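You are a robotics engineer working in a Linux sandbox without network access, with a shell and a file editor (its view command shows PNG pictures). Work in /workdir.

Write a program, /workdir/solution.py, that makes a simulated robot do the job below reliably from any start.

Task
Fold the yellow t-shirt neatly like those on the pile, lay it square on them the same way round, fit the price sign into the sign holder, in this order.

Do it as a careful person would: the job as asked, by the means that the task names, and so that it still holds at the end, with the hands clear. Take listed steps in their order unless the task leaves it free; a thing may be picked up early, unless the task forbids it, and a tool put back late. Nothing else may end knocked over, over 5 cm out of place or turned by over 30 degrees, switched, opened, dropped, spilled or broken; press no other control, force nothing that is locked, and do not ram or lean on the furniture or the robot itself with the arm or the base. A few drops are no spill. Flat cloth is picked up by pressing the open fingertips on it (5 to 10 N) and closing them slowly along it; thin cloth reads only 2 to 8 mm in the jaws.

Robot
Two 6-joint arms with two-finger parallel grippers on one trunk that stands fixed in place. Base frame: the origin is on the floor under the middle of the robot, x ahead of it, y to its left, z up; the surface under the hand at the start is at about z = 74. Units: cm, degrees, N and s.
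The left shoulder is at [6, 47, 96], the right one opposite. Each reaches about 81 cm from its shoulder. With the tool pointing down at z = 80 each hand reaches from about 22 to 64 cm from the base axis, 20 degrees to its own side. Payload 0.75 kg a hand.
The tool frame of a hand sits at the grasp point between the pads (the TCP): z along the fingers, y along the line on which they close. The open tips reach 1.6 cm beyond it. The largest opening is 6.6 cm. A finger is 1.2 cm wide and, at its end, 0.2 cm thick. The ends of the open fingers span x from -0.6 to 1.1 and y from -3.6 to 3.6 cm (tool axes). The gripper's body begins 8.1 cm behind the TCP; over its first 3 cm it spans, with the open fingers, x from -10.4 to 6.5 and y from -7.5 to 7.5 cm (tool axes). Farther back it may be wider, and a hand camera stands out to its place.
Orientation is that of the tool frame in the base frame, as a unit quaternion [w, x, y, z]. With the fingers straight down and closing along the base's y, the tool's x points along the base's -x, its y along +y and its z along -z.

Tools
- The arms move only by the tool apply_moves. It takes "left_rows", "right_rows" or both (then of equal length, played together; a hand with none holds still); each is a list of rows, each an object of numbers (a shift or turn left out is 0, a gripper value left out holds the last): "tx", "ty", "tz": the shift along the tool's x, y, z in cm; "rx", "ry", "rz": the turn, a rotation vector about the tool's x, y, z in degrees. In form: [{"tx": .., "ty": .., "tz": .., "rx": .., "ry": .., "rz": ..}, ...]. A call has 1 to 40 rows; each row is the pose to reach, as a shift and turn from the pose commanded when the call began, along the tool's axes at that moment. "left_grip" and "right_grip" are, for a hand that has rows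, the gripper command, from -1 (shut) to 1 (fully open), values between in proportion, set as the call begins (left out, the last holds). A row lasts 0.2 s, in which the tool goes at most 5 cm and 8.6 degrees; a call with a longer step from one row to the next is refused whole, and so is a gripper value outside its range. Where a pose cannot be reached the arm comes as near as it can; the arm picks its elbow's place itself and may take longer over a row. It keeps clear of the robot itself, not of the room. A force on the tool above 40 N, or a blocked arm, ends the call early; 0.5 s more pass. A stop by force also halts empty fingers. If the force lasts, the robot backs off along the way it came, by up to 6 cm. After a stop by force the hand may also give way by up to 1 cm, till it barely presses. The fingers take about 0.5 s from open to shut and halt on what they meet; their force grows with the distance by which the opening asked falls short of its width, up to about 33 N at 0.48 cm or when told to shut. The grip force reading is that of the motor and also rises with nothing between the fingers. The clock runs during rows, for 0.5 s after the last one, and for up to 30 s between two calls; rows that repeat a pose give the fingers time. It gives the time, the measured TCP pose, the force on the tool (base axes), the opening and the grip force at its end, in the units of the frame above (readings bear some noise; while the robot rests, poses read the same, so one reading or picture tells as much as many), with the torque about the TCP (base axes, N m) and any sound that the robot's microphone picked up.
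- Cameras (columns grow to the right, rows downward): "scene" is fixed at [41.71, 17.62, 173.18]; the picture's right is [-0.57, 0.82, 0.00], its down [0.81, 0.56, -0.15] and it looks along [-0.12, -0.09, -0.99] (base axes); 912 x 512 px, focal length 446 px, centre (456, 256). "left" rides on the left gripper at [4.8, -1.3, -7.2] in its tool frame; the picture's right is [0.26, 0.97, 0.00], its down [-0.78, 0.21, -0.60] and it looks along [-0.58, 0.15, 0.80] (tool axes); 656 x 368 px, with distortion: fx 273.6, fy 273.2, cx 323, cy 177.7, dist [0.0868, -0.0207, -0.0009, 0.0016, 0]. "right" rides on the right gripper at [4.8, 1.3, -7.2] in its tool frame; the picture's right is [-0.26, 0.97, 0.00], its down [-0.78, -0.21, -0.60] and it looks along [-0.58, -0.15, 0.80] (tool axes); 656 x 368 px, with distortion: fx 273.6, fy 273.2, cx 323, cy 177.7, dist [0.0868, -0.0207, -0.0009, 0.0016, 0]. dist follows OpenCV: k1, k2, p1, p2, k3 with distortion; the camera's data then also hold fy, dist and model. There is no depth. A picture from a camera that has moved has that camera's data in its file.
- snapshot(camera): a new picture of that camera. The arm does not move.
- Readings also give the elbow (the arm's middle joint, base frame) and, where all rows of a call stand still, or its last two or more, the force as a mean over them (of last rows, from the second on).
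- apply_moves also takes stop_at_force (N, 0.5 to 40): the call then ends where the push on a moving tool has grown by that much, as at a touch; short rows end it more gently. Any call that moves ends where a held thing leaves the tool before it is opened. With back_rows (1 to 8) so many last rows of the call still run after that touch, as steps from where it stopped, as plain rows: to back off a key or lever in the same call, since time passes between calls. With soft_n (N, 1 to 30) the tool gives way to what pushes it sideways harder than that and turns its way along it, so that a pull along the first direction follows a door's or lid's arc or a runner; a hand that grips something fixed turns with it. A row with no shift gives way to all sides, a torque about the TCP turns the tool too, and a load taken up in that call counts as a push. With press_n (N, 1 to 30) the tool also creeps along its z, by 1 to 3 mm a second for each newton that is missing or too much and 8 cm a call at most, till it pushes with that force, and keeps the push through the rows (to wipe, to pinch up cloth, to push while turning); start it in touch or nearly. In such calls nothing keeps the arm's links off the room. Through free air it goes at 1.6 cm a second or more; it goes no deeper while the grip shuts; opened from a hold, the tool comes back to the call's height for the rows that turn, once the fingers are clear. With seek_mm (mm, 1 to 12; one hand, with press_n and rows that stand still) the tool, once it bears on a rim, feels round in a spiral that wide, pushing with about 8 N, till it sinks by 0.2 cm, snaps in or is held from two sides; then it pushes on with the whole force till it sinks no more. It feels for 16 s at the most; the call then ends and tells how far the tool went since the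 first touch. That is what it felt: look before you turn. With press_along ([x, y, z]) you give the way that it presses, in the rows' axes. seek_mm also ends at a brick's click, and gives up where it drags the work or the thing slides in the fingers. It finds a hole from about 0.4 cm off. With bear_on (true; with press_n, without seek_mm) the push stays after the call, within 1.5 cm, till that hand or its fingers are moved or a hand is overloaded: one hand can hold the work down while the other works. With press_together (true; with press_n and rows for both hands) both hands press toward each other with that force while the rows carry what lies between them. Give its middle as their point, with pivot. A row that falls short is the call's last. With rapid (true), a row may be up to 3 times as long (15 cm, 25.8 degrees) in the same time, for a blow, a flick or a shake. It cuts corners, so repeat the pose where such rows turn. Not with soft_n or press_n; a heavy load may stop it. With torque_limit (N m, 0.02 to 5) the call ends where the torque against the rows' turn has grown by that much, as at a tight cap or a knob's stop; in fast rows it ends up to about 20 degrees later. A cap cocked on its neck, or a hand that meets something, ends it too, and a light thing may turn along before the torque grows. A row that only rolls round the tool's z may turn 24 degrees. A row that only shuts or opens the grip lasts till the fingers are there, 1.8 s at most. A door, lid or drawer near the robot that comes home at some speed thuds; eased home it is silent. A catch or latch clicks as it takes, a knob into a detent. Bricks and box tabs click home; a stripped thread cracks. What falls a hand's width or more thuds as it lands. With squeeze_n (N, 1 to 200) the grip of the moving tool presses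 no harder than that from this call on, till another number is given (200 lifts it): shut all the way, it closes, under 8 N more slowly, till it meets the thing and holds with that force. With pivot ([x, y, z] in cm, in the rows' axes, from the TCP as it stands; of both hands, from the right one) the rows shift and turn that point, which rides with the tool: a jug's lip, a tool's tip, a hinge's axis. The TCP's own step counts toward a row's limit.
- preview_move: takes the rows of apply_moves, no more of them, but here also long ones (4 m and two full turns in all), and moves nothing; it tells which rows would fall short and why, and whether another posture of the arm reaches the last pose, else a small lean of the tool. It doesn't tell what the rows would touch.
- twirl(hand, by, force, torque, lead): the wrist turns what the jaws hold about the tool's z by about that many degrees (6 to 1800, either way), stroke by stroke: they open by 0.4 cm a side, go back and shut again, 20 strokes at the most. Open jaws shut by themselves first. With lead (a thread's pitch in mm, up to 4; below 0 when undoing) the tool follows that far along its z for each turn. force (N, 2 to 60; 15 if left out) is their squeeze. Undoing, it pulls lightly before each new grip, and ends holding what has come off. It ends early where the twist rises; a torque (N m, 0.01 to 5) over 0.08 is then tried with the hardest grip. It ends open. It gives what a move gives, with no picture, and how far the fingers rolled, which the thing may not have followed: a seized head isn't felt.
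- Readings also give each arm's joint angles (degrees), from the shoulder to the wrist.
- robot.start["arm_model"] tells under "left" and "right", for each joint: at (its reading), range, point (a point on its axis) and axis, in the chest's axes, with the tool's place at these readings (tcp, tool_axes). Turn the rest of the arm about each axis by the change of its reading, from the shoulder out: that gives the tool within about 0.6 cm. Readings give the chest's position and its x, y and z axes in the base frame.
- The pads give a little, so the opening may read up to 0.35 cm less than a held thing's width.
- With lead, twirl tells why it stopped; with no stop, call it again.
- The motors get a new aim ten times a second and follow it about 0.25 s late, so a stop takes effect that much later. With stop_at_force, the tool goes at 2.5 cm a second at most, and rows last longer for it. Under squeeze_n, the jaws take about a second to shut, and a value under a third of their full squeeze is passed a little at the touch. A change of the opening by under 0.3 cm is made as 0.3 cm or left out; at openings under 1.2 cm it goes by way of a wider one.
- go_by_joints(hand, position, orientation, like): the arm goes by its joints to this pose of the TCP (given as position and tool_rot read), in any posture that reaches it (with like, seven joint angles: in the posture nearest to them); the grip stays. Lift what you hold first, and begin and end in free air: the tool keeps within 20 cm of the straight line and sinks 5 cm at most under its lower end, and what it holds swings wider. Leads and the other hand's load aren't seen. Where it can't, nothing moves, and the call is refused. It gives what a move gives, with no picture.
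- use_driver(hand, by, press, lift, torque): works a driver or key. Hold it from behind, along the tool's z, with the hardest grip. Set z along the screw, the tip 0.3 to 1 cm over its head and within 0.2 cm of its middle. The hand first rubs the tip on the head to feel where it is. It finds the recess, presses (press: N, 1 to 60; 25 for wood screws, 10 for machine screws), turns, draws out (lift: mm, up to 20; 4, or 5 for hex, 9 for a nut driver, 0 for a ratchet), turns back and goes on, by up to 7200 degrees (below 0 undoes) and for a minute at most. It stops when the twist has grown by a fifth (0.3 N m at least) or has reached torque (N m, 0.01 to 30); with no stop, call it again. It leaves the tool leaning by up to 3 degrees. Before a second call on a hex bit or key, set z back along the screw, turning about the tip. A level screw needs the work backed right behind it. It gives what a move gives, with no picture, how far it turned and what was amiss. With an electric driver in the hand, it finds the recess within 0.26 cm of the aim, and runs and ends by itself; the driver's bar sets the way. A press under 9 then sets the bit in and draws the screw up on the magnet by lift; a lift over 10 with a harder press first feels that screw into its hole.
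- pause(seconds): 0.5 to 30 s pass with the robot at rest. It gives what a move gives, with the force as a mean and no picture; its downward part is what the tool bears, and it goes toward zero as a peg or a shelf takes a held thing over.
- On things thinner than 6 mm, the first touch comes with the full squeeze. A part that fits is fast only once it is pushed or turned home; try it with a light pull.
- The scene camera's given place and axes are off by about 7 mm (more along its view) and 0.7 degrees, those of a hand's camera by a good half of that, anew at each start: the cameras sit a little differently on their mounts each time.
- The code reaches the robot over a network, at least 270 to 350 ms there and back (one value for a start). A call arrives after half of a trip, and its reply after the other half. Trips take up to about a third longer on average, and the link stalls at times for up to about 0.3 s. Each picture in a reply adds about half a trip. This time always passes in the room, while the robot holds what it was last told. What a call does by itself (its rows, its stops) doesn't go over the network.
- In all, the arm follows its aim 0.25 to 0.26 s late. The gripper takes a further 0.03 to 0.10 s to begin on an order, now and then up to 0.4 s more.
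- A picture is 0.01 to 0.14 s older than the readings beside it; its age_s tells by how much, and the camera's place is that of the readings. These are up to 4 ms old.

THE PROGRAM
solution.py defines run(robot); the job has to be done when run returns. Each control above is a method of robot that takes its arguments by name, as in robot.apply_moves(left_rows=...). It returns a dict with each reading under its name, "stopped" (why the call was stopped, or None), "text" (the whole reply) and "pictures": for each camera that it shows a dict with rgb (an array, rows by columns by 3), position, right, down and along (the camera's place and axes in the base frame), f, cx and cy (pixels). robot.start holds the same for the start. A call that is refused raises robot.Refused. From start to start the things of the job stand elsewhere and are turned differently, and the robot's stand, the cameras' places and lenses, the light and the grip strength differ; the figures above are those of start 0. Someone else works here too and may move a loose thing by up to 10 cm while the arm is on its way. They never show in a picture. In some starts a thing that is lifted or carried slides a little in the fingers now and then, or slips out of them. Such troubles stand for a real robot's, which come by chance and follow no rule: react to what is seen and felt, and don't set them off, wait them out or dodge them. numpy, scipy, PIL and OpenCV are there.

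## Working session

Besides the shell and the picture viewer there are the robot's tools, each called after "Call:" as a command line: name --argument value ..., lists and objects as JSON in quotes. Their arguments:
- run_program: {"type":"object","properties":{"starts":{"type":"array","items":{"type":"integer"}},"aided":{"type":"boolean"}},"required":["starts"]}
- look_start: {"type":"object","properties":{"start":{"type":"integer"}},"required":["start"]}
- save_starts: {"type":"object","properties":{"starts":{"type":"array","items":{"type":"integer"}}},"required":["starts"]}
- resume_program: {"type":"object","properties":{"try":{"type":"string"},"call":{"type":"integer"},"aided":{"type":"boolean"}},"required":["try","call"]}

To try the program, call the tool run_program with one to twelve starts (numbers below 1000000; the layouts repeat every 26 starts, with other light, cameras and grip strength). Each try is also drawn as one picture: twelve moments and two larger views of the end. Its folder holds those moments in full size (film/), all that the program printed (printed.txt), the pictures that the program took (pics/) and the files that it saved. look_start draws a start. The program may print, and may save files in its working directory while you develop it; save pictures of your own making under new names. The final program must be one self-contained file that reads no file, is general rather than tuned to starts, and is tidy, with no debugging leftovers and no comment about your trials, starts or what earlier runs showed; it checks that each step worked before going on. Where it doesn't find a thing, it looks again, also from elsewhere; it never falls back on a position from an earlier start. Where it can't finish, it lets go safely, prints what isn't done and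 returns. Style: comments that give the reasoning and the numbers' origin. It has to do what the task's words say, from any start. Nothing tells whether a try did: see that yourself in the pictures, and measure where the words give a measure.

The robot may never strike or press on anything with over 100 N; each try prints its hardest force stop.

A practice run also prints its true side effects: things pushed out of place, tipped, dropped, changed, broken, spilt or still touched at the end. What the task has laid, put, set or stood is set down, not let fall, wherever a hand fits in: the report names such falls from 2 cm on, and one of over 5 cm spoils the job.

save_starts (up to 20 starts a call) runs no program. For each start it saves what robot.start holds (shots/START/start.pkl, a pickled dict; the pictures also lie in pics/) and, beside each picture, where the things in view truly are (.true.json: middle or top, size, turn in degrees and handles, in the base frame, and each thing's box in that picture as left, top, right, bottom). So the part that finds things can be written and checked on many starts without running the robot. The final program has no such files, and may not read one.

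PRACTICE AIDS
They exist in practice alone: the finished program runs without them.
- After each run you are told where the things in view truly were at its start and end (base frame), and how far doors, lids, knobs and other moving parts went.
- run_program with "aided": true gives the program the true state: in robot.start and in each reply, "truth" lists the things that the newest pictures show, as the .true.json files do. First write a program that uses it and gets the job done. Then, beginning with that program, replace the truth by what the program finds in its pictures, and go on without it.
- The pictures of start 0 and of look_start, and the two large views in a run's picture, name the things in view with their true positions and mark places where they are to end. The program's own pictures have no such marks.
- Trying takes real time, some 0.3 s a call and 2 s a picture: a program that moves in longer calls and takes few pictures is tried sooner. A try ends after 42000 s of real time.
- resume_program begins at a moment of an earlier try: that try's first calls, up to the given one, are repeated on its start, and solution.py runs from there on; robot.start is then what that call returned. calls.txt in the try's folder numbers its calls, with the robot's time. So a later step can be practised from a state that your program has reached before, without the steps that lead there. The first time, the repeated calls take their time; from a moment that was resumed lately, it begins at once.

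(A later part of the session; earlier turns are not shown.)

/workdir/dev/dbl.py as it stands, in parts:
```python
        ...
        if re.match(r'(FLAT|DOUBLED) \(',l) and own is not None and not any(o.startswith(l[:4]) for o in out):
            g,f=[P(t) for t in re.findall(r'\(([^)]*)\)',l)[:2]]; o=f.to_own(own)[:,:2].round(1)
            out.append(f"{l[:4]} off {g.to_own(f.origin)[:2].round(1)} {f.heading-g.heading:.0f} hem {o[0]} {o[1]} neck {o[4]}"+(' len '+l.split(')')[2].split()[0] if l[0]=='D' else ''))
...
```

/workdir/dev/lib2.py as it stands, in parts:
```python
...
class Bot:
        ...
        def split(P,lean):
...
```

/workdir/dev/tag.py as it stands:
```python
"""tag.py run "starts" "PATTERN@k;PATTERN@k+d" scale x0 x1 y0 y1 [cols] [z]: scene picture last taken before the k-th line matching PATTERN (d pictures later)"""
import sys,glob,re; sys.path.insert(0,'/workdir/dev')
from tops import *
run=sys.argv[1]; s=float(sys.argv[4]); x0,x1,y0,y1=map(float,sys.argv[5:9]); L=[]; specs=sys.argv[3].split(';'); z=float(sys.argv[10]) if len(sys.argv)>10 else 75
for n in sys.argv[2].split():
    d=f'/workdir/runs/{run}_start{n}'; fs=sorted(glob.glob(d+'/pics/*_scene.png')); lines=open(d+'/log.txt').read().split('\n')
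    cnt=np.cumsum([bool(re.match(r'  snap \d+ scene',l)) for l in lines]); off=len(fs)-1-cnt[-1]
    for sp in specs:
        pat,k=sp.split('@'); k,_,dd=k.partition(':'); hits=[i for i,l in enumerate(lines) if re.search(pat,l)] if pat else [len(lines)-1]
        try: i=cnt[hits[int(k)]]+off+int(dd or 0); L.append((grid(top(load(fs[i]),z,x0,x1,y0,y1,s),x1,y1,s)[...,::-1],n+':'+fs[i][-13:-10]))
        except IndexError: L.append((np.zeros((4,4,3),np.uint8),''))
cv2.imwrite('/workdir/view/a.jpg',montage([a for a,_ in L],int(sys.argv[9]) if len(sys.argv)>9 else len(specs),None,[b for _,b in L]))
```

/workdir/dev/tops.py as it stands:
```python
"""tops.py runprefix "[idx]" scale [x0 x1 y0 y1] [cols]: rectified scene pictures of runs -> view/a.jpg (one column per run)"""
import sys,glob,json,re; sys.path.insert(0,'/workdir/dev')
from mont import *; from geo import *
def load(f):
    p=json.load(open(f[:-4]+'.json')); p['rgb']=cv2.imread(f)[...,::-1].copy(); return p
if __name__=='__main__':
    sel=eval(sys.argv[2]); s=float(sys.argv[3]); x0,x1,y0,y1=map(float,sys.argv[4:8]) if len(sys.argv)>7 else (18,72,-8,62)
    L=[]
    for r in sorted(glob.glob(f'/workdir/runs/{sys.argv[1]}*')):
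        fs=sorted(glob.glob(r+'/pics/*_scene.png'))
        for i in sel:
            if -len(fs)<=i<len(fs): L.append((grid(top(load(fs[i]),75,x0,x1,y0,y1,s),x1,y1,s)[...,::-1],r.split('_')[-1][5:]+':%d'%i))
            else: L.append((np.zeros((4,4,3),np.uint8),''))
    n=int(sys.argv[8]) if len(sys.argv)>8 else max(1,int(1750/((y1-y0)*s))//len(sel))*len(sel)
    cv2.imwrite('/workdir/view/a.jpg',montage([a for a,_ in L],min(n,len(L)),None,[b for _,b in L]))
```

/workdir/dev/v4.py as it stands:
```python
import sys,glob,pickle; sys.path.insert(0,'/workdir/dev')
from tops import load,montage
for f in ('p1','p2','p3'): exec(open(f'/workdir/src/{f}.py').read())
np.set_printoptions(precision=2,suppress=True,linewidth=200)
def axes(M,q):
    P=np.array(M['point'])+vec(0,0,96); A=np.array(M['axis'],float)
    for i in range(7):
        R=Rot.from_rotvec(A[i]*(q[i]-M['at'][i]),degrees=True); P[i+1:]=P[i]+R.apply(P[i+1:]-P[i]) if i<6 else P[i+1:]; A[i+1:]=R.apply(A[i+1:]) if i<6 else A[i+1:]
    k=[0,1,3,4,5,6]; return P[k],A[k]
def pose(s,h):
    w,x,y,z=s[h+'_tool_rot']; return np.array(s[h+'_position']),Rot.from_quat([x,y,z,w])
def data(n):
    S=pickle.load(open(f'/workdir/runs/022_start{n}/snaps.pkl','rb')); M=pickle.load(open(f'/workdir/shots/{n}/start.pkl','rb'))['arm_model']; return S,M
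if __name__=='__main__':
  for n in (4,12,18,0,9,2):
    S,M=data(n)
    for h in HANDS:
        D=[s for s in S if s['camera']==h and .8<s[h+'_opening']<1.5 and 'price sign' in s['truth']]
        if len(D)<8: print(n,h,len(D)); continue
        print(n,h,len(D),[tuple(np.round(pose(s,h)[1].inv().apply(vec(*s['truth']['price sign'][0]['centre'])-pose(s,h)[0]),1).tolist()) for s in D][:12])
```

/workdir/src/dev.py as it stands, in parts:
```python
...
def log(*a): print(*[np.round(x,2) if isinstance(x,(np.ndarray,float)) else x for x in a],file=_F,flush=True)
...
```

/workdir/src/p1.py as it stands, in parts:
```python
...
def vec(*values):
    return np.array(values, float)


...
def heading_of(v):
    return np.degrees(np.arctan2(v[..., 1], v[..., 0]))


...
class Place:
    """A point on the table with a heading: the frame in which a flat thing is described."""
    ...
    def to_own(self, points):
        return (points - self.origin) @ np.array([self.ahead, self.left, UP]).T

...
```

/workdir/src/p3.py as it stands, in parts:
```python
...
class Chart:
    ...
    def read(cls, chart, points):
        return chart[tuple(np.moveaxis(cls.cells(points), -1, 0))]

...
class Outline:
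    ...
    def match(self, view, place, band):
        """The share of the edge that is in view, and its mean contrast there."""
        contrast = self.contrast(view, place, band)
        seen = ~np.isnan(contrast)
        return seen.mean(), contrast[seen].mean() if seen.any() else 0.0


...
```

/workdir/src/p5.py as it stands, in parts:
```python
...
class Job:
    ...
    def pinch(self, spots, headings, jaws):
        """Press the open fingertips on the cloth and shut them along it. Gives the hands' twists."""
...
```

View /workdir/view/a.jpg

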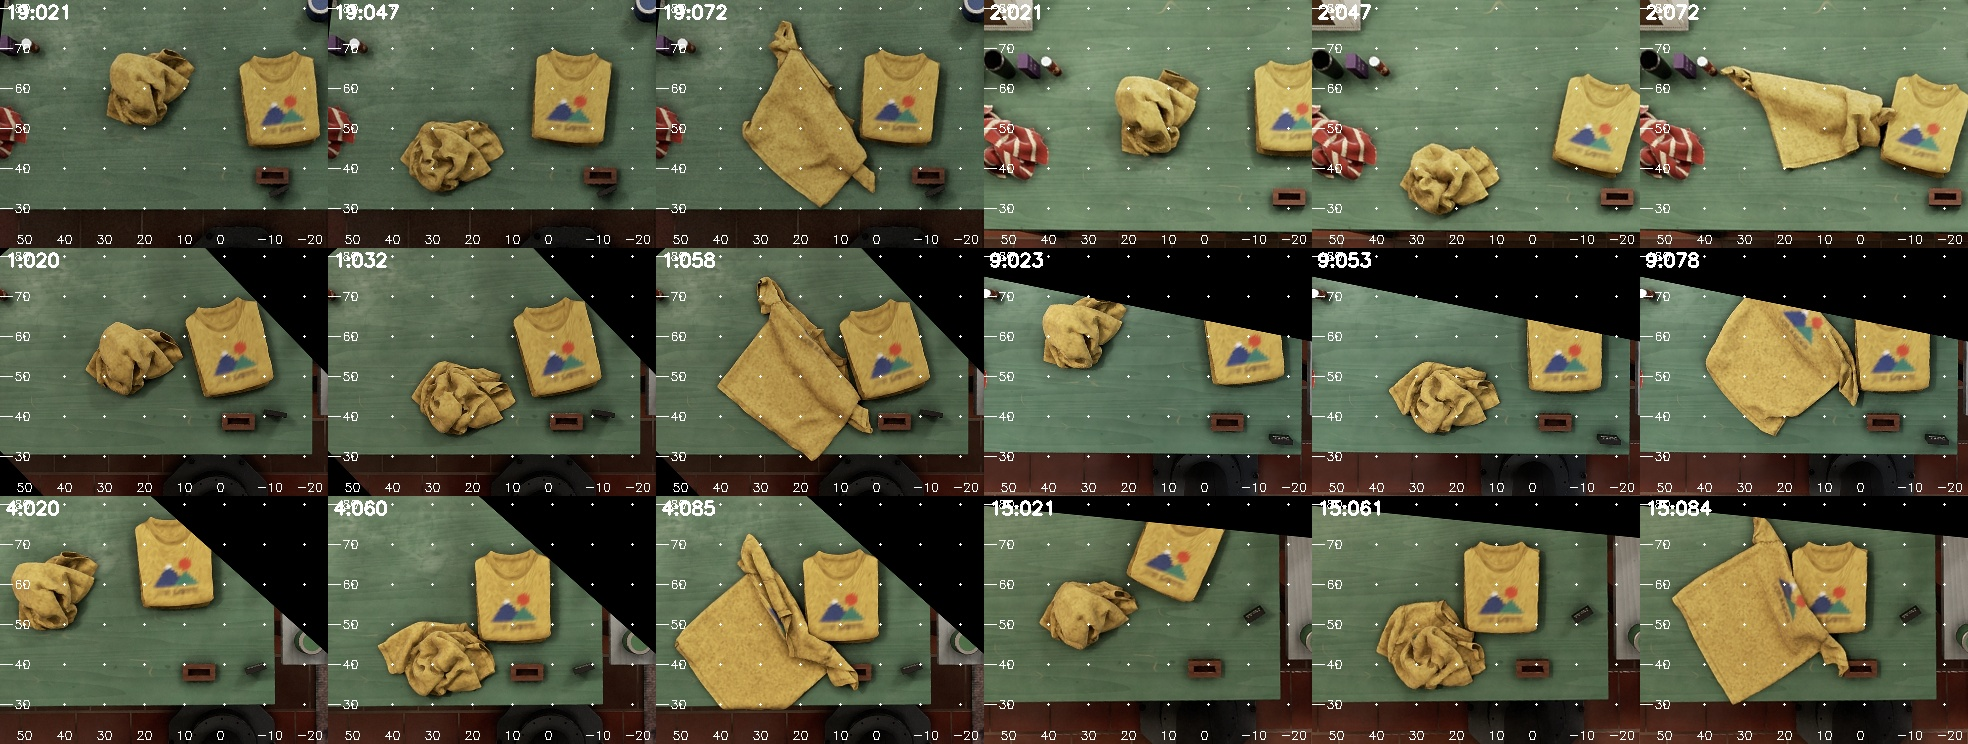

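```bash
cd /workdir; for s in 19 2 1; do ls runs/029_start$s/film | tr '\n' ' '; echo; grep -E "carry|spread" runs/029_start$s/log.txt | cut -c1-200 | head -4; done; python3 -c "
from PIL import Image; print(Image.open('runs/029_start19/film/00_0s.png').size)"
```

```text
00_0s.png 01_11s.png 02_19s.png 03_30s.png 04_47s.png 05_62s.png 06_77s.png 07_85s.png 08_113s.png 09_133s.png 10_167s.png 11_192s.png 
[48 carry t=110.1 w=1197] r [42.1  8.  94.7] e[-0.2 -0.1 -4.3] F[ 0 -1 -3] o0.35 g9.5 q[32  3 70  0] | l [ 43.   15.  136.8] e[ 1.1 -0.6 -2.2] F[ 0  1 -3] o0.29 g2.4 q[70 -1 36  1] 
[49 spread t=113.4 w=1275] l [ 43.   14.9 136.9] e[ 1.2 -0.8 -2.1] F[ 4 -3  3] o0.29 g2.6 q[70  0 35  1] | r [42.1  8.2 96.8] e[-0.2  0.1 -2.2] F[2 3 0] o0.35 g9.0 q[32  2 70  0] 
[50 carry t=118.2 w=1376] r [ 22.7  25.2 115. ] e[ 0.2  0.4 -1.7] F[-1 -6 -1] o0.35 g9.1 q[30  3 28  0] | l [ 60.1  46.6 114.5] e[-0.  -0.1 -0.8] F[-7  0 -5] o0.29 g2.4 q[40  1 89  0] 
[51 carry t=123.1 w=1492] l [74.4 21.9 80.8] e[-0.3  0.2 -0.8] F[0 0 1] o0.29 g2.4 q[43  0 26  1] | r [36.2 -0.2 80.1] e[-0.3  0.  -0.3] F[1 2 2] o0.35 g8.5 q[77  2 46  0] 
00_0s.png 01_11s.png 02_20s.png 03_30s.png 04_48s.png 05_63s.png 06_78s.png 07_86s.png 08_115s.png 09_134s.png 10_167s.png 11_195s.png 
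[48 carry t=111.6 w=1236] r [41.9  8.1 95.4] e[-0.2 -0.2 -3.6] F[ 2  2 -1] o0.34 g7.8 q[33 -1 70  0] | l [ 43.3  15.1 136.9] e[ 1.3 -0.7 -2.1] F[1 0 0] o0.37 g6.4 q[70  0 36  0] 
[49 spread t=114.8 w=1319] l [ 43.3  15.1 137.1] e[ 1.3 -0.8 -1.9] F[ 3 -3  3] o0.37 g6.5 q[70  0 35  0] | r [41.9  8.4 98.1] e[-0.1  0.1 -0.9] F[-1 -1 -1] o0.34 g8.1 q[31  0 70  0] 
[50 carry t=119.2 w=1422] r [ 24.8   1.4 112.7] e[ 0.1  0.7 -2.3] F[ 1  0 -3] o0.34 g7.5 q[ 33   0 103   0] | l [ 36.5  43.2 114.1] e[ 0.4 -0.1 -0.9] F[ 4 -2  2] o0.37 g6.6 q[93  1 90  0] 
[51 carry t=124.0 w=1529] l [63.5 36.2 80. ] e[-0.6  0.4 -0.6] F[-5  2  1] o0.37 g6.0 q[66  0 52  0] | r [51.9 -6.8 82.5] e[-0.7  0.  -0.5] F[-6 -5  0] o0.34 g7.8 q[53 -1 61  0] 
00_0s.png 01_13s.png 02_28s.png 03_47s.png 04_60s.png 05_85s.png 06_107s.png 07_127s.png 08_160s.png 09_203s.png 10_249s.png 11_302s.png 
[37 carry t=85.2 w=1177] r [41.6  8.  95.2] e[ 0.  -0.1 -3.8] F[ 3  3 -1] o0.41 g9.9 q[34 -1 69  1] | l [ 43.   15.2 136.7] e[ 0.8 -0.7 -2.3] F[ 0  0 -3] o0.22 g4.1 q[71 -1 35  0] 
[38 spread t=88.4 w=1249] l [ 43.1  15.3 137.3] e[ 0.9 -0.7 -1.7] F[ 3 -2  3] o0.22 g4.4 q[70  0 35 -1] | r [41.7  8.  97.6] e[ 0.1 -0.1 -1.4] F[-4 -7 -2] o0.41 g9.9 q[35 -1 69  0] 
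[39 carry t=92.6 w=1339] r [ 21.4  25.8 114.8] e[ 0.5  0.6 -1.9] F[-1 -9 -3] o0.41 g10.1 q[31 -2 26  2] | l [ 58.   50.6 114.2] e[-0.2 -0.3 -1. ] F[-7  0 -4] o0.22 g4.4 q[39 -1 96  0] 
[40 carry t=97.6 w=1443] l [74.4 27.  80.7] e[-0.4  0.2 -0.8] F[-2  1  1] o0.22 g4.7 q[40 -1 36  0] | r [37.6  1.5 80.2] e[-0.1 -0.  -0.4] F[1 2 2] o0.41 g9.5 q[69 -1 51  1] 
(640, 400)
```

```bash
cd /workdir; python3 -c "
from PIL import Image
fs=['runs/029_start19/film/08_113s.png','runs/029_start2/film/08_115s.png','runs/029_start1/film/05_85s.png']
im=Image.new('RGB',(1920,400))
for i,f in enumerate(fs): im.paste(Image.open(f).convert('RGB'),(640*i,0))
im.save('view/a.jpg',quality=88)"; cat dev/clr2.py; sed -n 1,60p dev/e11.py | cut -c1-260
```

```text
from v4 import *; exec(open('/workdir/src/p4.py').read())
def balls(q): return np.array([(0,0,.8,q[0]),(0,0,-2,q[1]),(0,0,-5,q[2])]+[(0,y,-q[3],q[4]) for y in np.linspace(-q[5],q[5],5)]+[(-q[6],y,-q[7],q[8]) for y in(-1,1)]+[(-5,0,-11,q[9]),(q[10],0,-q[11],q[12])]+[(0,0,-z,q[13]) for z in(13,16,19,22)])
BS=[balls([.8,1.5,2.2,9.5,2,5.5,8.2,8.5,2.5,2,4.5,9,2,3.]),balls([0.8,1.2,2.1,8.4,1.5,5.1,8.4,11.,1.2,1.9,4.2,9.,1.7,4.9])]
def gap(a,b):
    return min((np.linalg.norm((a[0]+a[1].apply(B[:,:3]))[:,None]-(b[0]+b[1].apply(B[:,:3])),axis=-1)-B[:,3][:,None]-B[:,3]).min() for B in BS)
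if __name__=='__main__':
  for far,P,sp in [('left',Place(vec(55.6,6.3,0),2),15.7),('left',Place(vec(58,7,0),-3),14.8),('right',Place(vec(56,-4,0),7),14.8),('right',Place(vec(58,-4,0),2),14.8),('right',Place(vec(56,-4,0),14),14.8),('right',Place(vec(56,-4,0),22),14.8),('right',Place(vec(58,-10,0),-23),14.8)]:
    print(far,P.origin,P.heading,'cross',round(abs(bearing(far,P(6,-9.3))-P.heading)))
    for nt,ft in [(15,15),(45,15),(60,15),(70,15),(60,45),(60,60)]:
        out=[]
        for left,z in [(-5,117),(-1,108.7),(10.5,97.7),(2,90),(-9.5,83.3)]:
            a=carrying(other(far),P(-8.9,left,z),nt); b=carrying(far,P(-8.9+sp,left,z),ft); out.append(gap(a,b))
        print('  ',nt,ft,np.round(out,1),'tilts',[round(np.degrees(np.arccos(-x[1].apply(UP)[2]))) for x in (a,b)])
def pinch(b,spots,width=4.0,above=7,force=6):
    """spots: hand -> (point on the surface, closing heading)"""
    W={}; hd={}
    for h,(p,closing) in spots.items():
        R,hd[h]=level(h,p,closing,margin=1.,z=p[2]); t=R.apply([0,0,1.]); q=p-1.6*t+UP*0.5*np.hypot(*t[:2])
        W[h]=[(q+UP*k,leaned(h,q+UP*k,R,.6)) for k in (above,2.4,.7)]
    b.move({h:w[:2] for h,w in W.items()},{h:grip(width) for h in W},tag='over')
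    e={h:b.pose(h)[0]-b.cmd[h][0] for h in W}
    b.move({h:[(w[2][0]-e[h]*A(1,1,0)-UP*.4,w[2][1])] for h,w in W.items()},step=.8,tag='down')
    for h in W:
        kw=dict(press_n=force,press_along=[float(x) for x in b.cmd[h][1].inv().apply(-UP)])
        b.path({h:[b.cmd[h]]*5},tag='press',**kw)
        b.path({h:[b.cmd[h]]},{h:-1},tag='shut',**kw)
    b.holding(W)
    return hd
def spread(b,room):
    hx,hy=room.holder[:2]
    t=b.shirt(); o=np.array(t['own_corners']); c=np.array(t['centre'])
    e=room.ease('right',GRID); k=(np.linalg.norm(GRID-A(hx+3,min(hy+24,16),0),axis=1)+100*(room.to_pile(GRID)<0)-5*np.minimum(e,2.5)).argmin(); T=GRID[k][:2]; a=ang(o[2]-c); b.log('T',T,e[k])
    p=v3(c,77); _,R=held('left',p)
    b.move({'right':[(A(26,-22,105),aim(50,15))],'left':[(p+UP*14,leaned('left',p+UP*14,R))]})
    b.go('left',(p,R),tag='in'); b.jaws({'left':1.4})
    q=v3(T-11.0*hdir(-100)[:2],77.5); RT=Rot.from_euler('z',-100-a,degrees=True)*aim(bearing('left',p),0)
    b.go('left',(q,RT),tag='slide'); b.jaws({'left':4.3})
    t=b.park(['left'],14); o=np.array(t['own_corners']); c=np.array(t['centre'])
    pr=o[2][:2]-unit((o[2]-c)[:2])*0.8; d=unit((o[3]-c)[:2]); pl=o[3][:2]+d*0.2
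    b.move({'right':[held('right',v3(pr,92))],'left':[held('left',v3(pl,92))]})
    pinch(b,{'right':(v3(pr,74.2),bearing('right',pr)+90),'left':(v3(pl,74.2),ang(d)+90)})
    hd={'left':None,'right':None}; S=22.3
    b.move({'right':[held('right',A(42,8,z),lo=15) for z in (84,92,99)],'left':[held('left',A(44,22,110),lo=20),held('left',A(43,19,125),lo=50),held('left',A(42,16,139),lo=84)]},hold=2,tag='hang'); b.holding()
    b.path({h:[(b.cmd[h][0]+A(dx,0,0),leaned(h,b.cmd[h][0]+A(dx,0,0),b.cmd[h][1])) for dx in (4,6,2,-3,-6,-2,3,6,2,0,0,0)] for h in SH},tag='shake',rapid=True)
    _,H,U,m=plan_flat(room); u=hdir(U); l=hdir(U+90); b.log('flat',H,U,m)
    def at(s,z): return H+u*s-l*S+UP*max(z,83),H+u*s+l*S+UP*z
    b.move({'right':[held('right',A(40,4,108),lo=15),held('right',at(2,116)[0],lo=15)],'left':[held('left',A(50,33,132),lo=66),held('left',at(2,115)[1],lo=20)]},hold=3,tag='level'); b.holding()
    P=[at(s,z) for s,z in [(0,109),(0,107.5),(6,104),(26,84),(29,81)]]
    b.carry({'right':[p[0] for p in P],'left':[p[1] for p in P]},hd,lo={'right':15},step=3,tag='layfwd'); b.holding()
    b.jaws({h:4 for h in SH})
    return b.park(),U
def double(b,room,t,far,side):
    o=np.array(t['own_corners']); o[:,2]=0; l=unit(o[0]-o[1]); u=A(l[1],-l[0],0); w=np.linalg.norm(o[0]-o[1]); b.log('hem',w,ang(u))
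    if w<27: raise Exception('hem short')
    Q=(o[0]+o[1])/2+u*20.3+UP*74.2; S=13.8; P={'right':Q-l*S,'left':Q+l*S}
    b.move({h:[held(h,v3(P[h],90))] for h in SH})
    hd=pinch(b,{h:(P[h],ang(u)) for h in SH},3.5); a0=ang(u)
    _,F,U,m=plan_double(room,far,side); u=hdir(U); l=hdir(U+90); b.log('double',F,U,m)
    def go(P,**kw):
        b.move({'right':[held('right',v3(c-hdir(k+90)*S,z),lo=15) for c,k,z in P],'left':[held('left',v3(c+hdir(k+90)*S,z),hd['left']+k-a0) for c,k,z in P]},**kw)
    z0=float(room.height(np.stack([F+l*S,F-l*S]),3).max()); z1=float(room.height(np.stack([F+u*20+l*j for j in(-9,0,9)])).mean())
    go([(Q+hdir(a0)*3,a0,88),(Q+hdir(a0)*6,a0,105)],step=3.5,tag='up')
    go([(F+u*22,U,z1+28)],step=3.5,hold=3,tag='over'); b.holding(); b.snap(); b.shirt()
    go([(F+u*22,U,z1+23.5),(F+u*2,U,z0+5.5),(F,U,z0+4)],step=2.5,tag='layback')
    F=v3((b.pose('left')[0]+b.pose('right')[0])/2,0)
    b.jaws({h:3.5 for h in SH})
    return b.park(),F,U
def place(b,room,t,F,U,far,side):
    near='left' if far=='right' else 'right'; n=v3(t['neck'],0); u=hdir(U); l=hdir(U+90); b.log('neck',(n-F)@u,(n-F)@l,'hem',[np.round([(v3(c,0)-F)@u,(v3(c,0)-F)@l],1) for c in t['own_corners']])
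    P={near:F+l*side*CREASE+u*1.5,far:F+u*ALONG+l*((n-F)@l+side*CREASE)}
    P={h:v3(p,float(room.height(p))+.4) for h,p in P.items()}
    b.move({h:[held(h,v3(P[h],92))] for h in SH})
    pinch(b,{h:(P[h],U+bearing(h,room.pile)+90-room.pu) for h in SH},4)
```

View /workdir/view/a.jpg

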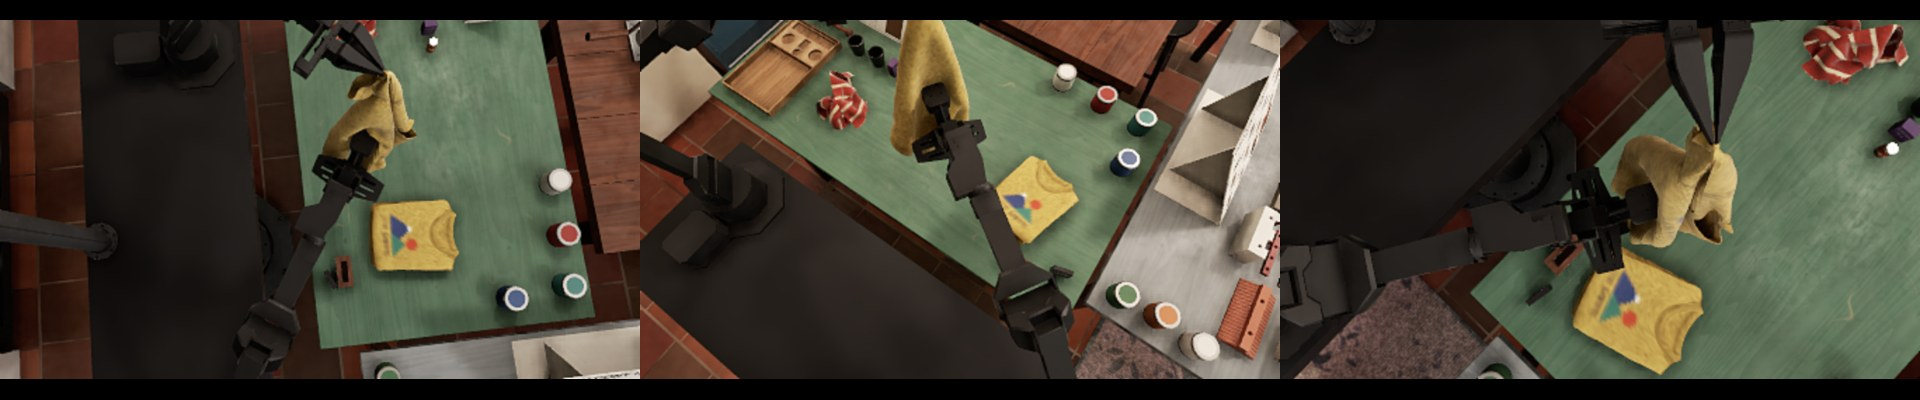

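```bash
cd /workdir/dev; cat > hp.py <<'E'
from v4 import *; import re
for run in sys.argv[1:]:
  for d in sorted(glob.glob(f'/workdir/runs/{run}_*')):
    L=open(d+'/log.txt').read().split('\n'); own=None; out=[]; first=True; last=None
    def rel(o):
        P=Place((o[2]+o[3])/2,heading_of(o[3]-o[2])-90); q=P.to_own(o); q[:,2]-=74
        return f"h{P.heading:.0f} span {2*q[3,1]:.0f} hem0 {q[0].round().astype(int)} hem1 {q[1].round().astype(int)} neck {q[4].round().astype(int)}"
    for l in L:
        m=re.match(r"  snap \d+ scene \('own', (\[\[.*?\]\]), (\[.*?\])",l)
        if m: own=np.array(eval(m[1])+[eval(m[2])])
        if l.startswith('HEAP'):
            if first and d.endswith('24'): print('first',rel(own)); first=False
            last=own
        if l.startswith('FLAT ('): print(d[-11:],rel(last),'->',rel(own)); break
E
python3 hp.py 028 029
```

```text
/028_start1 h-9 span 22 hem0 [-7  5  0] hem1 [-2  2  0] neck [ 7 -5  0] -> h-56 span 43 hem0 [-28  17   0] hem1 [-29 -14   1] neck [-6  1  0]
028_start11 h-21 span 24 hem0 [-7  4  0] hem1 [0 0 0] neck [ 8 -6  0] -> h-58 span 45 hem0 [-30  14   0] hem1 [-29 -15   1] neck [-6 -1  2]
028_start12 h-29 span 23 hem0 [-7  4  0] hem1 [-1  1  0] neck [ 8 -5  0] -> h-54 span 45 hem0 [-29  12   0] hem1 [-28 -16   1] neck [ 2 -2  0]
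028_start14 h-7 span 26 hem0 [-16  10   0] hem1 [-13   3   0] neck [ 7 -5  1] -> h-30 span 46 hem0 [29 19  1] hem1 [ 2 10  1] neck [-9  0  0]
028_start16 h-9 span 23 hem0 [-7  5  0] hem1 [0 1 0] neck [ 7 -6  0] -> h-1 span 43 hem0 [-21   1   0] hem1 [ -8 -21   2] neck [0 0 0]
028_start19 h-4 span 23 hem0 [-9  5  0] hem1 [-3  2  0] neck [ 7 -5  0] -> h-64 span 45 hem0 [-29  17   0] hem1 [-30 -13   1] neck [-4 -1  0]
/028_start2 h5 span 21 hem0 [-7  6  0] hem1 [-2  1  0] neck [ 6 -5  0] -> h-2 span 44 hem0 [-24   6   0] hem1 [-14 -21   1] neck [ 2 -1  0]
028_start22 h-13 span 25 hem0 [-7  5  0] hem1 [-2  0  0] neck [11 -4  0] -> h-63 span 45 hem0 [-28  14   0] hem1 [-29 -14   1] neck [-7  1  0]
first h21 span 21 hem0 [-7  4  0] hem1 [0 2 0] neck [ 7 -5  0]
028_start24 h-8 span 29 hem0 [-8  2  0] hem1 [-2 -2  0] neck [11 -6  0] -> h-64 span 44 hem0 [-28  14   0] hem1 [-28 -16   1] neck [-5 -1  0]
/028_start5 h7 span 19 hem0 [-10   2   0] hem1 [-3 -4  0] neck [  5 -10   0] -> h-92 span 45 hem0 [ 8 -5  2] hem1 [27 -7  3] neck [-10   0   0]
/028_start9 h-29 span 25 hem0 [-8  3  0] hem1 [-2  0  0] neck [ 7 -6  0] -> h-53 span 46 hem0 [-28  13   0] hem1 [-27 -16   1] neck [ 6 -1  0]
/029_start1 h-5 span 22 hem0 [-8  5  0] hem1 [-3  1  0] neck [ 7 -5  0] -> h-52 span 45 hem0 [-23   8   0] hem1 [-16 -21   0] neck [ 4 -1  1]
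029_start12 h-12 span 22 hem0 [-7  4  0] hem1 [-1  1  0] neck [ 8 -5  0] -> h-48 span 44 hem0 [-28  16   0] hem1 [-28 -14   1] neck [1 0 0]
029_start14 h-0 span 25 hem0 [-8  4  0] hem1 [-2  0  0] neck [11 -5  2] -> h-58 span 45 hem0 [-28  16   0] hem1 [-30 -13   1] neck [-3 -1  0]
029_start15 h-15 span 24 hem0 [-7  4  0] hem1 [-1  0  0] neck [11 -3  0] -> h-62 span 43 hem0 [-28  14   0] hem1 [-28 -16   1] neck [-6 -2  0]
029_start16 h-4 span 22 hem0 [-7  5  0] hem1 [0 2 0] neck [ 8 -5  0] -> h-29 span 43 hem0 [-28  13   0] hem1 [-27 -16   1] neck [1 0 1]
029_start19 h2 span 22 hem0 [-8  6  0] hem1 [-1  2  0] neck [ 8 -5  1] -> h-59 span 44 hem0 [-19   7   1] hem1 [-13 -19   0] neck [3 0 1]
/029_start2 h1 span 21 hem0 [-7  5  0] hem1 [-1  2  0] neck [ 6 -6  0] -> h-18 span 44 hem0 [-19   1   0] hem1 [ -6 -19   0] neck [-1  0  0]
029_start23 h-20 span 26 hem0 [-7  2  0] hem1 [-1 -1  0] neck [10 -5  0] -> h-60 span 47 hem0 [-30  14   0] hem1 [-28 -15  -1] neck [-4 -1  3]
first h21 span 21 hem0 [-7  4  0] hem1 [0 2 0] neck [ 7 -5  0]
029_start24 h-7 span 29 hem0 [-7  2  0] hem1 [-1 -2  0] neck [12 -5  0] -> h-66 span 43 hem0 [-29  15   0] hem1 [-30 -15   1] neck [-9  0  0]
/029_start4 h-16 span 28 hem0 [-8  2  0] hem1 [-2 -2  0] neck [ 9 -7  1] -> h-54 span 45 hem0 [-31  12   0] hem1 [-26 -12  -7] neck [-7 -2  3]
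/029_start5 h-14 span 26 hem0 [-12   5   0] hem1 [-5  0  0] neck [ 7 -7  0] -> h-64 span 44 hem0 [-29  14   0] hem1 [-29 -12  -4] neck [-6 -1  0]
/029_start9 h-7 span 24 hem0 [-8  4  0] hem1 [-2  0  0] neck [ 7 -6  0] -> h-55 span 43 hem0 [-23   5   1] hem1 [-22 -18   1] neck [ 1 -1  0]
```

```bash
cd /workdir; ls shots/24/pics 2>/dev/null | head; ls runs/029_start24/pics | head -30 | tr '\n' ' '; python3 dev/tag.py 029 "24 1 2 16" "^HEAP@0;^HEAP@-1" 11 28 72 2 46 4
```

```text
000_left.json
000_left.png
000_left.true.json
000_right.json
000_right.png
000_right.true.json
000_scene.json
000_scene.png
000_scene.true.json
000_left.json 000_left.png 000_right.json 000_right.png 000_scene.json 000_scene.png 003_scene.json 003_scene.png 006_scene.json 006_scene.png 008_scene.json 008_scene.png 010_scene.json 010_scene.png 012_scene.json 012_scene.png 017_scene.json 017_scene.png 018_scene.json 018_scene.png 019_scene.json 019_scene.png 020_scene.json 020_scene.png 022_scene.json 022_scene.png 032_scene.json 032_scene.png 035_scene.json 035_scene.png 
```

View /workdir/view/a.jpg

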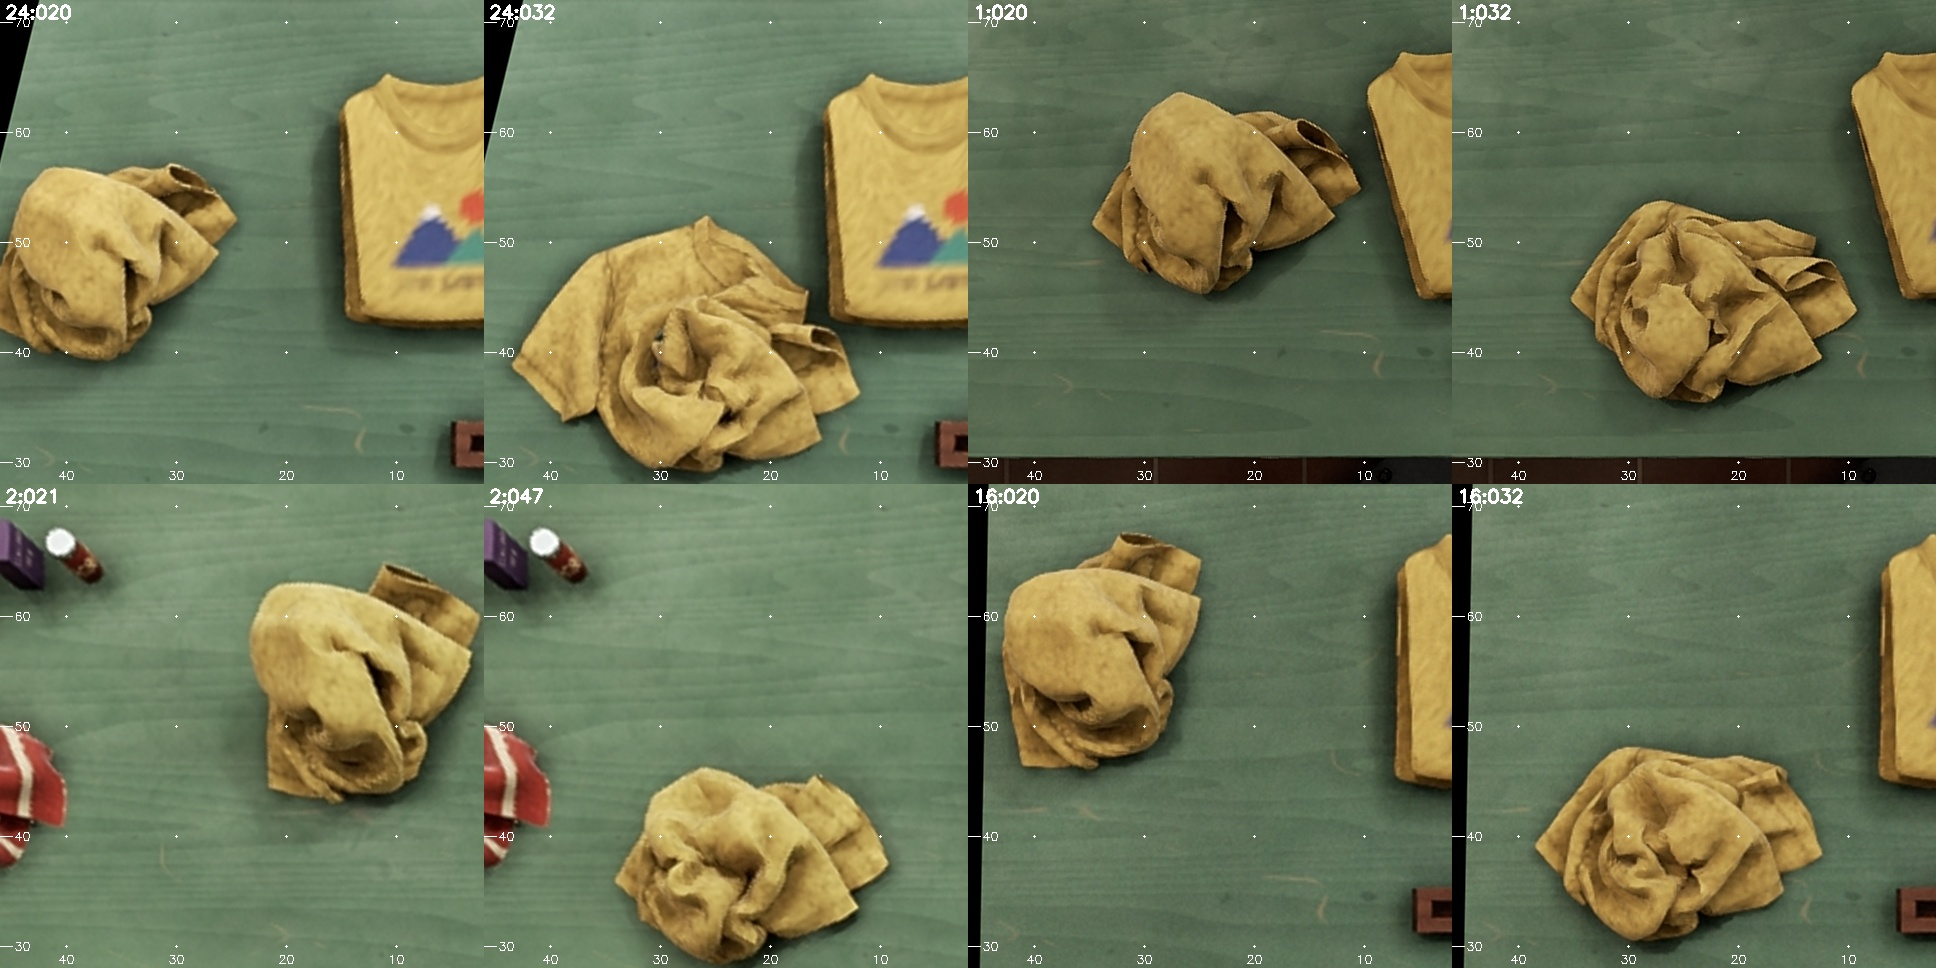

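```bash
cd /workdir/dev; cat > fp.py <<'E'
from v4 import *; import re
def P(t): t=t.replace('h','').split(); return Place(vec(*map(float,t[:2])),float(t[2]))
for run in sys.argv[1:]:
  for d in sorted(glob.glob(f'/workdir/runs/{run}_*')):
    L=open(d+'/log.txt').read().split('\n'); own=None; f=None; pin=[]; st=0
    for l in L:
        m=re.match(r"  snap \d+ scene \('own', (\[\[.*?\]\]), (\[.*?\])",l)
        if m:
            own=np.array(eval(m[1])+[eval(m[2])])
            if st==2: print(d[-11:],f,'hem',o0[:2,:2].round(1).tolist(),'z',o0[1,2],*pin[-2:],'hang z',own[:2,2]); break
        if l.startswith('DOUBLED ('): f=P(re.findall(r'\(([^)]*)\)',l)[1]); o0=f.to_own(own); st=1
        m=re.match(r'\[\d+ pinch[^\]]*\] ([lr]) \[([^\]]*)\] e.*? o(0[\d.]+) g([\d.]+) q\[([^\]]*)\]',l)
        if m and st: pin.append(f"{m[1]}{f.to_own(np.array(m[2].split(),float)).round(1)} o{m[3]} q{m[5].split()}".replace("'",""))
        if st and ' carry ' in l: st=2
E
python3 fp.py 028 029; grep -h -E "neck|shut|hang" ../runs/016_start{24,11,16}/log.txt 2>/dev/null | cut -c1-200 | tail -20
```

```text
/028_start1 <v4.Place object at 0x7f76d9857750> hem [[26.0, 14.9], [19.9, -13.3]] z 74.2 r[ 11.9 -11.2  76.1] o0.36 q[45, -23, 32, 33] l[ 3.7 -8.6 76.3] o0.34 q[112, 43, 45, -124] hang z [83.6 97.5]
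028_start12 <v4.Place object at 0x7f76d9857750> hem [[20.0, 14.9], [14.5, -11.9]] z 74.2 r[ 1.6 -9.6 76.1] o0.23 q[47, -49, 40, 72] l[17.4 -8.9 76.1] o0.38 q[78, 3, 57, -32] hang z [81.2 93.8]
028_start19 <v4.Place object at 0x7f76f33a6780> hem [[19.8, 16.0], [20.7, -14.8]] z 75.1 l[ 2.5 -8.8 76. ] o0.38 q[110, 45, 46, -125] r[17.6 -9.8 76.2] o0.67 q[41, -25, 50, 55] hang z [ 94.5 115.6]
028_start22 <v4.Place object at 0x7f76f33a6780> hem [[19.7, 15.3], [19.0, -14.3]] z 75.6 l[ 1.8 -9.1 76.2] o0.42 q[122, 57, 35, -124] r[ 15.8 -10.   76. ] o0.73 q[43, -33, 36, 50] hang z [ 87.6 106.7]
028_start24 <v4.Place object at 0x7f76d9879eb0> hem [[20.2, 14.9], [19.3, -14.8]] z 78.6 r[ 1.8 -9.2 75.9] o0.41 q[43, -32, 41, 50] l[18.1 -8.7 80.3] o0.41 q[37, 0, 81, -15] hang z [83.4 93.7]
/028_start9 <v4.Place object at 0x7f76d9891ae0> hem [[19.1, 15.8], [16.5, -14.3]] z 74.1 l[ 1.8 -8.9 76.2] o0.42 q[112, 47, 43, -123] r[ 17.6 -10.   75.9] o0.5 q[44, -40, 40, 65] hang z [ 95.7 118.2]
029_start14 <v4.Place object at 0x7f76d986f650> hem [[18.5, 15.8], [19.5, -16.0]] z 75.1 l[ 2.9 -9.6 75.9] o0.34 q[118, -1, 35, -80] r[17.8 -7.5 75.7] o0.23 q[44, -10, 24, 21] hang z [85.2 97.6]
029_start16 <v4.Place object at 0x7f76d8de59a0> hem [[18.2, 17.0], [20.1, -14.5]] z 74.5 l[ 2.4 -9.1 76. ] o0.35 q[121, -1, 34, -80] r[17.  -9.4 75.9] o0.53 q[45, -36, 38, 62] hang z [84.6 95.6]
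029_start24 <v4.Place object at 0x7f76eb76b4d0> hem [[15.1, 13.4], [19.9, -12.8]] z 79.0 r[ 2.6 -9.6 75.2] o0.37 q[42, 41, 36, -62] l[16.3 -8.3 80.2] o0.46 q[53, 0, 74, 10] hang z [ 94.9 112.8]
/029_start5 <v4.Place object at 0x7f76eb7f9550> hem [[20.0, 15.2], [19.3, -14.6]] z 78.7 r[  4.  -10.3  76.1] o0.42 q[45, 32, 40, -50] l[ 16.2 -10.2  80.2] o0.38 q[40, 0, 77, 12] hang z [84.5 96.1]
[42 shut t=109.3 w=1304] r [43.3  9.2 76.1] e[-0.3  0.2 -0.1] Fz6.3 o0.27 g32.9 q[-33  40  55] 
   SHIRT [[50.1, -5.2, 82.9], [55.5, -11.6, 95.7], [56.7, -4.7, 104.5], [55.5, -5.5, 85.1]] neck [66.6, -6.4, 102.1] open 0.13 top 118.5
   SHIRT [[48.9, -2.4, 78.4], [51.3, 0.4, 79.4], [60.6, 3.4, 90.0], [55.4, -1.0, 78.7]] neck [68.0, 4.8, 94.6] open 0.17 top 102.6
   SHIRT [[48.9, -2.4, 78.3], [50.2, -0.1, 78.3], [59.7, -14.1, 75.0], [55.5, -0.9, 78.7]] neck [69.0, -7.8, 78.3] open 0.41 top 82.7
   SHIRT [[49.6, 30.0, 74.2], [55.8, 33.7, 74.2], [64.6, 25.2, 74.1], [49.5, 39.1, 74.1]] neck [65.2, 33.5, 74.5] open 0.19 top 84.4
   SHIRT [[30.5, 29.5, 74.2], [36.5, 26.3, 74.1], [38.9, 14.0, 74.1], [37.3, 36.0, 74.1]] neck [45.4, 20.2, 74.4] open 0.22 top 81.2
[12 shut t=28.4 w=308] r [38.9 14.3 76.2] e[0.4 0.1 0. ] Fz7.9 o0.35 g6.1 q[ 0 22  0] 
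[14 shut t=36.0 w=447] l [37.3 36.  75.8] e[ 0. -0.  0.] Fz8.7 o0.4 g9.4 q[  1  31 -64] 
[15 hang t=40.6 w=525] r [41.8  8.  94.8] e[-0.2  0.  -4.2] Fz-0.9 o0.33 g4.4 q[ 0 68  0] | l [ 43.3  15.  136. ] e[ 1.3 -1.  -2.9] Fz-1.9 o0.38 g9.2 q[ 0 35  0] 
   SHIRT [[26.4, 42.6, 74.2], [25.6, 11.7, 74.9], [54.6, 5.5, 78.6], [55.6, 48.9, 76.1]] neck [50.2, 27.1, 74.2] open 0.73 top 79.8
[26 shut t=72.0 w=829] l [46.7 40.4 75.8] e[-0.  0. -0.] Fz8.4 o0.55 g3.6 q[  0  42 -82] 
[28 shut t=75.6 w=877] r [45.4 12.3 76.3] e[-0. -0. -0.] Fz7.5 o0.25 g25.0 q[  9  15 -10] 
   SHIRT [[63.4, 26.9, 80.4], [40.3, 6.6, 78.7], [37.5, 1.2, 81.5], [67.4, 27.4, 88.8]] neck [55.8, 16.3, 76.8] open 0.14 top 100.2
   SHIRT [[60.4, 28.4, 74.4], [34.8, 9.0, 74.1], [29.2, 7.2, 75.1], [59.1, 38.7, 75.6]] neck [52.3, 16.8, 74.2] open 0.53 top 77.3
neck 20.101349524336786 1.9112488850082368 hem [array([16.4, 15.6]), array([ 14.8, -16.5]), array([ 12.6, -22. ]), array([ 7.7, 21.2])]
[41 shut t=108.6 w=1170] l [32.  23.9 76. ] e[ 0.1 -0.1 -0.1] Fz7.6 o0.38 g9.8 q[ -3  31 -48] 
[43 shut t=112.7 w=1238] r [42.3 12.9 76.3] e[-0.3  0.5 -0.1] Fz7.8 o0.4 g25.3 q[-12  21  16] 
   SHIRT [[61.9, -12.1, 97.1], [60.8, -9.9, 110.2], [56.5, -11.5, 107.8], [65.1, -3.4, 87.6]] neck [66.5, -9.7, 111.9] open 0.14 top 119.4
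   SHIRT [[62.1, 1.6, 81.8], [62.4, 7.6, 90.0], [59.7, 5.1, 85.5], [63.7, 4.0, 78.4]] neck [68.3, 8.1, 93.2] open 0.17 top 99.8
   SHIRT [[61.5, 2.9, 80.2], [58.2, -7.2, 78.5], [57.2, -6.2, 78.3], [63.6, 5.7, 78.5]] neck [67.6, -4.1, 78.4] open 0.34 top 82.3
```

```bash
cd /workdir; python3 dev/tag.py 028 "9 19 22" "^DOUBLED \(@0;^STATE laid@0" 10 30 76 -24 40 2; grep -h "REL" runs/028_start{9,19,22}/log.txt; python3 - <<'E'
import cv2
a=cv2.imread('/workdir/view/a.jpg'); print(a.shape)
E
```

```text
   REL [  8.14   5.21  10.7  -10.11   0.33 -19.41   3.12   0.64  10.07  -1.74
   REL [10.9  -0.29 12.97 -0.8   5.46 -2.69  5.41  0.02 14.19  6.74 -4.08 -3.17
   REL [ 11.03  -5.66  13.8   -5.15   7.91 -13.75   3.98   0.8   14.5   -0.64
(1380, 1280, 3)
```

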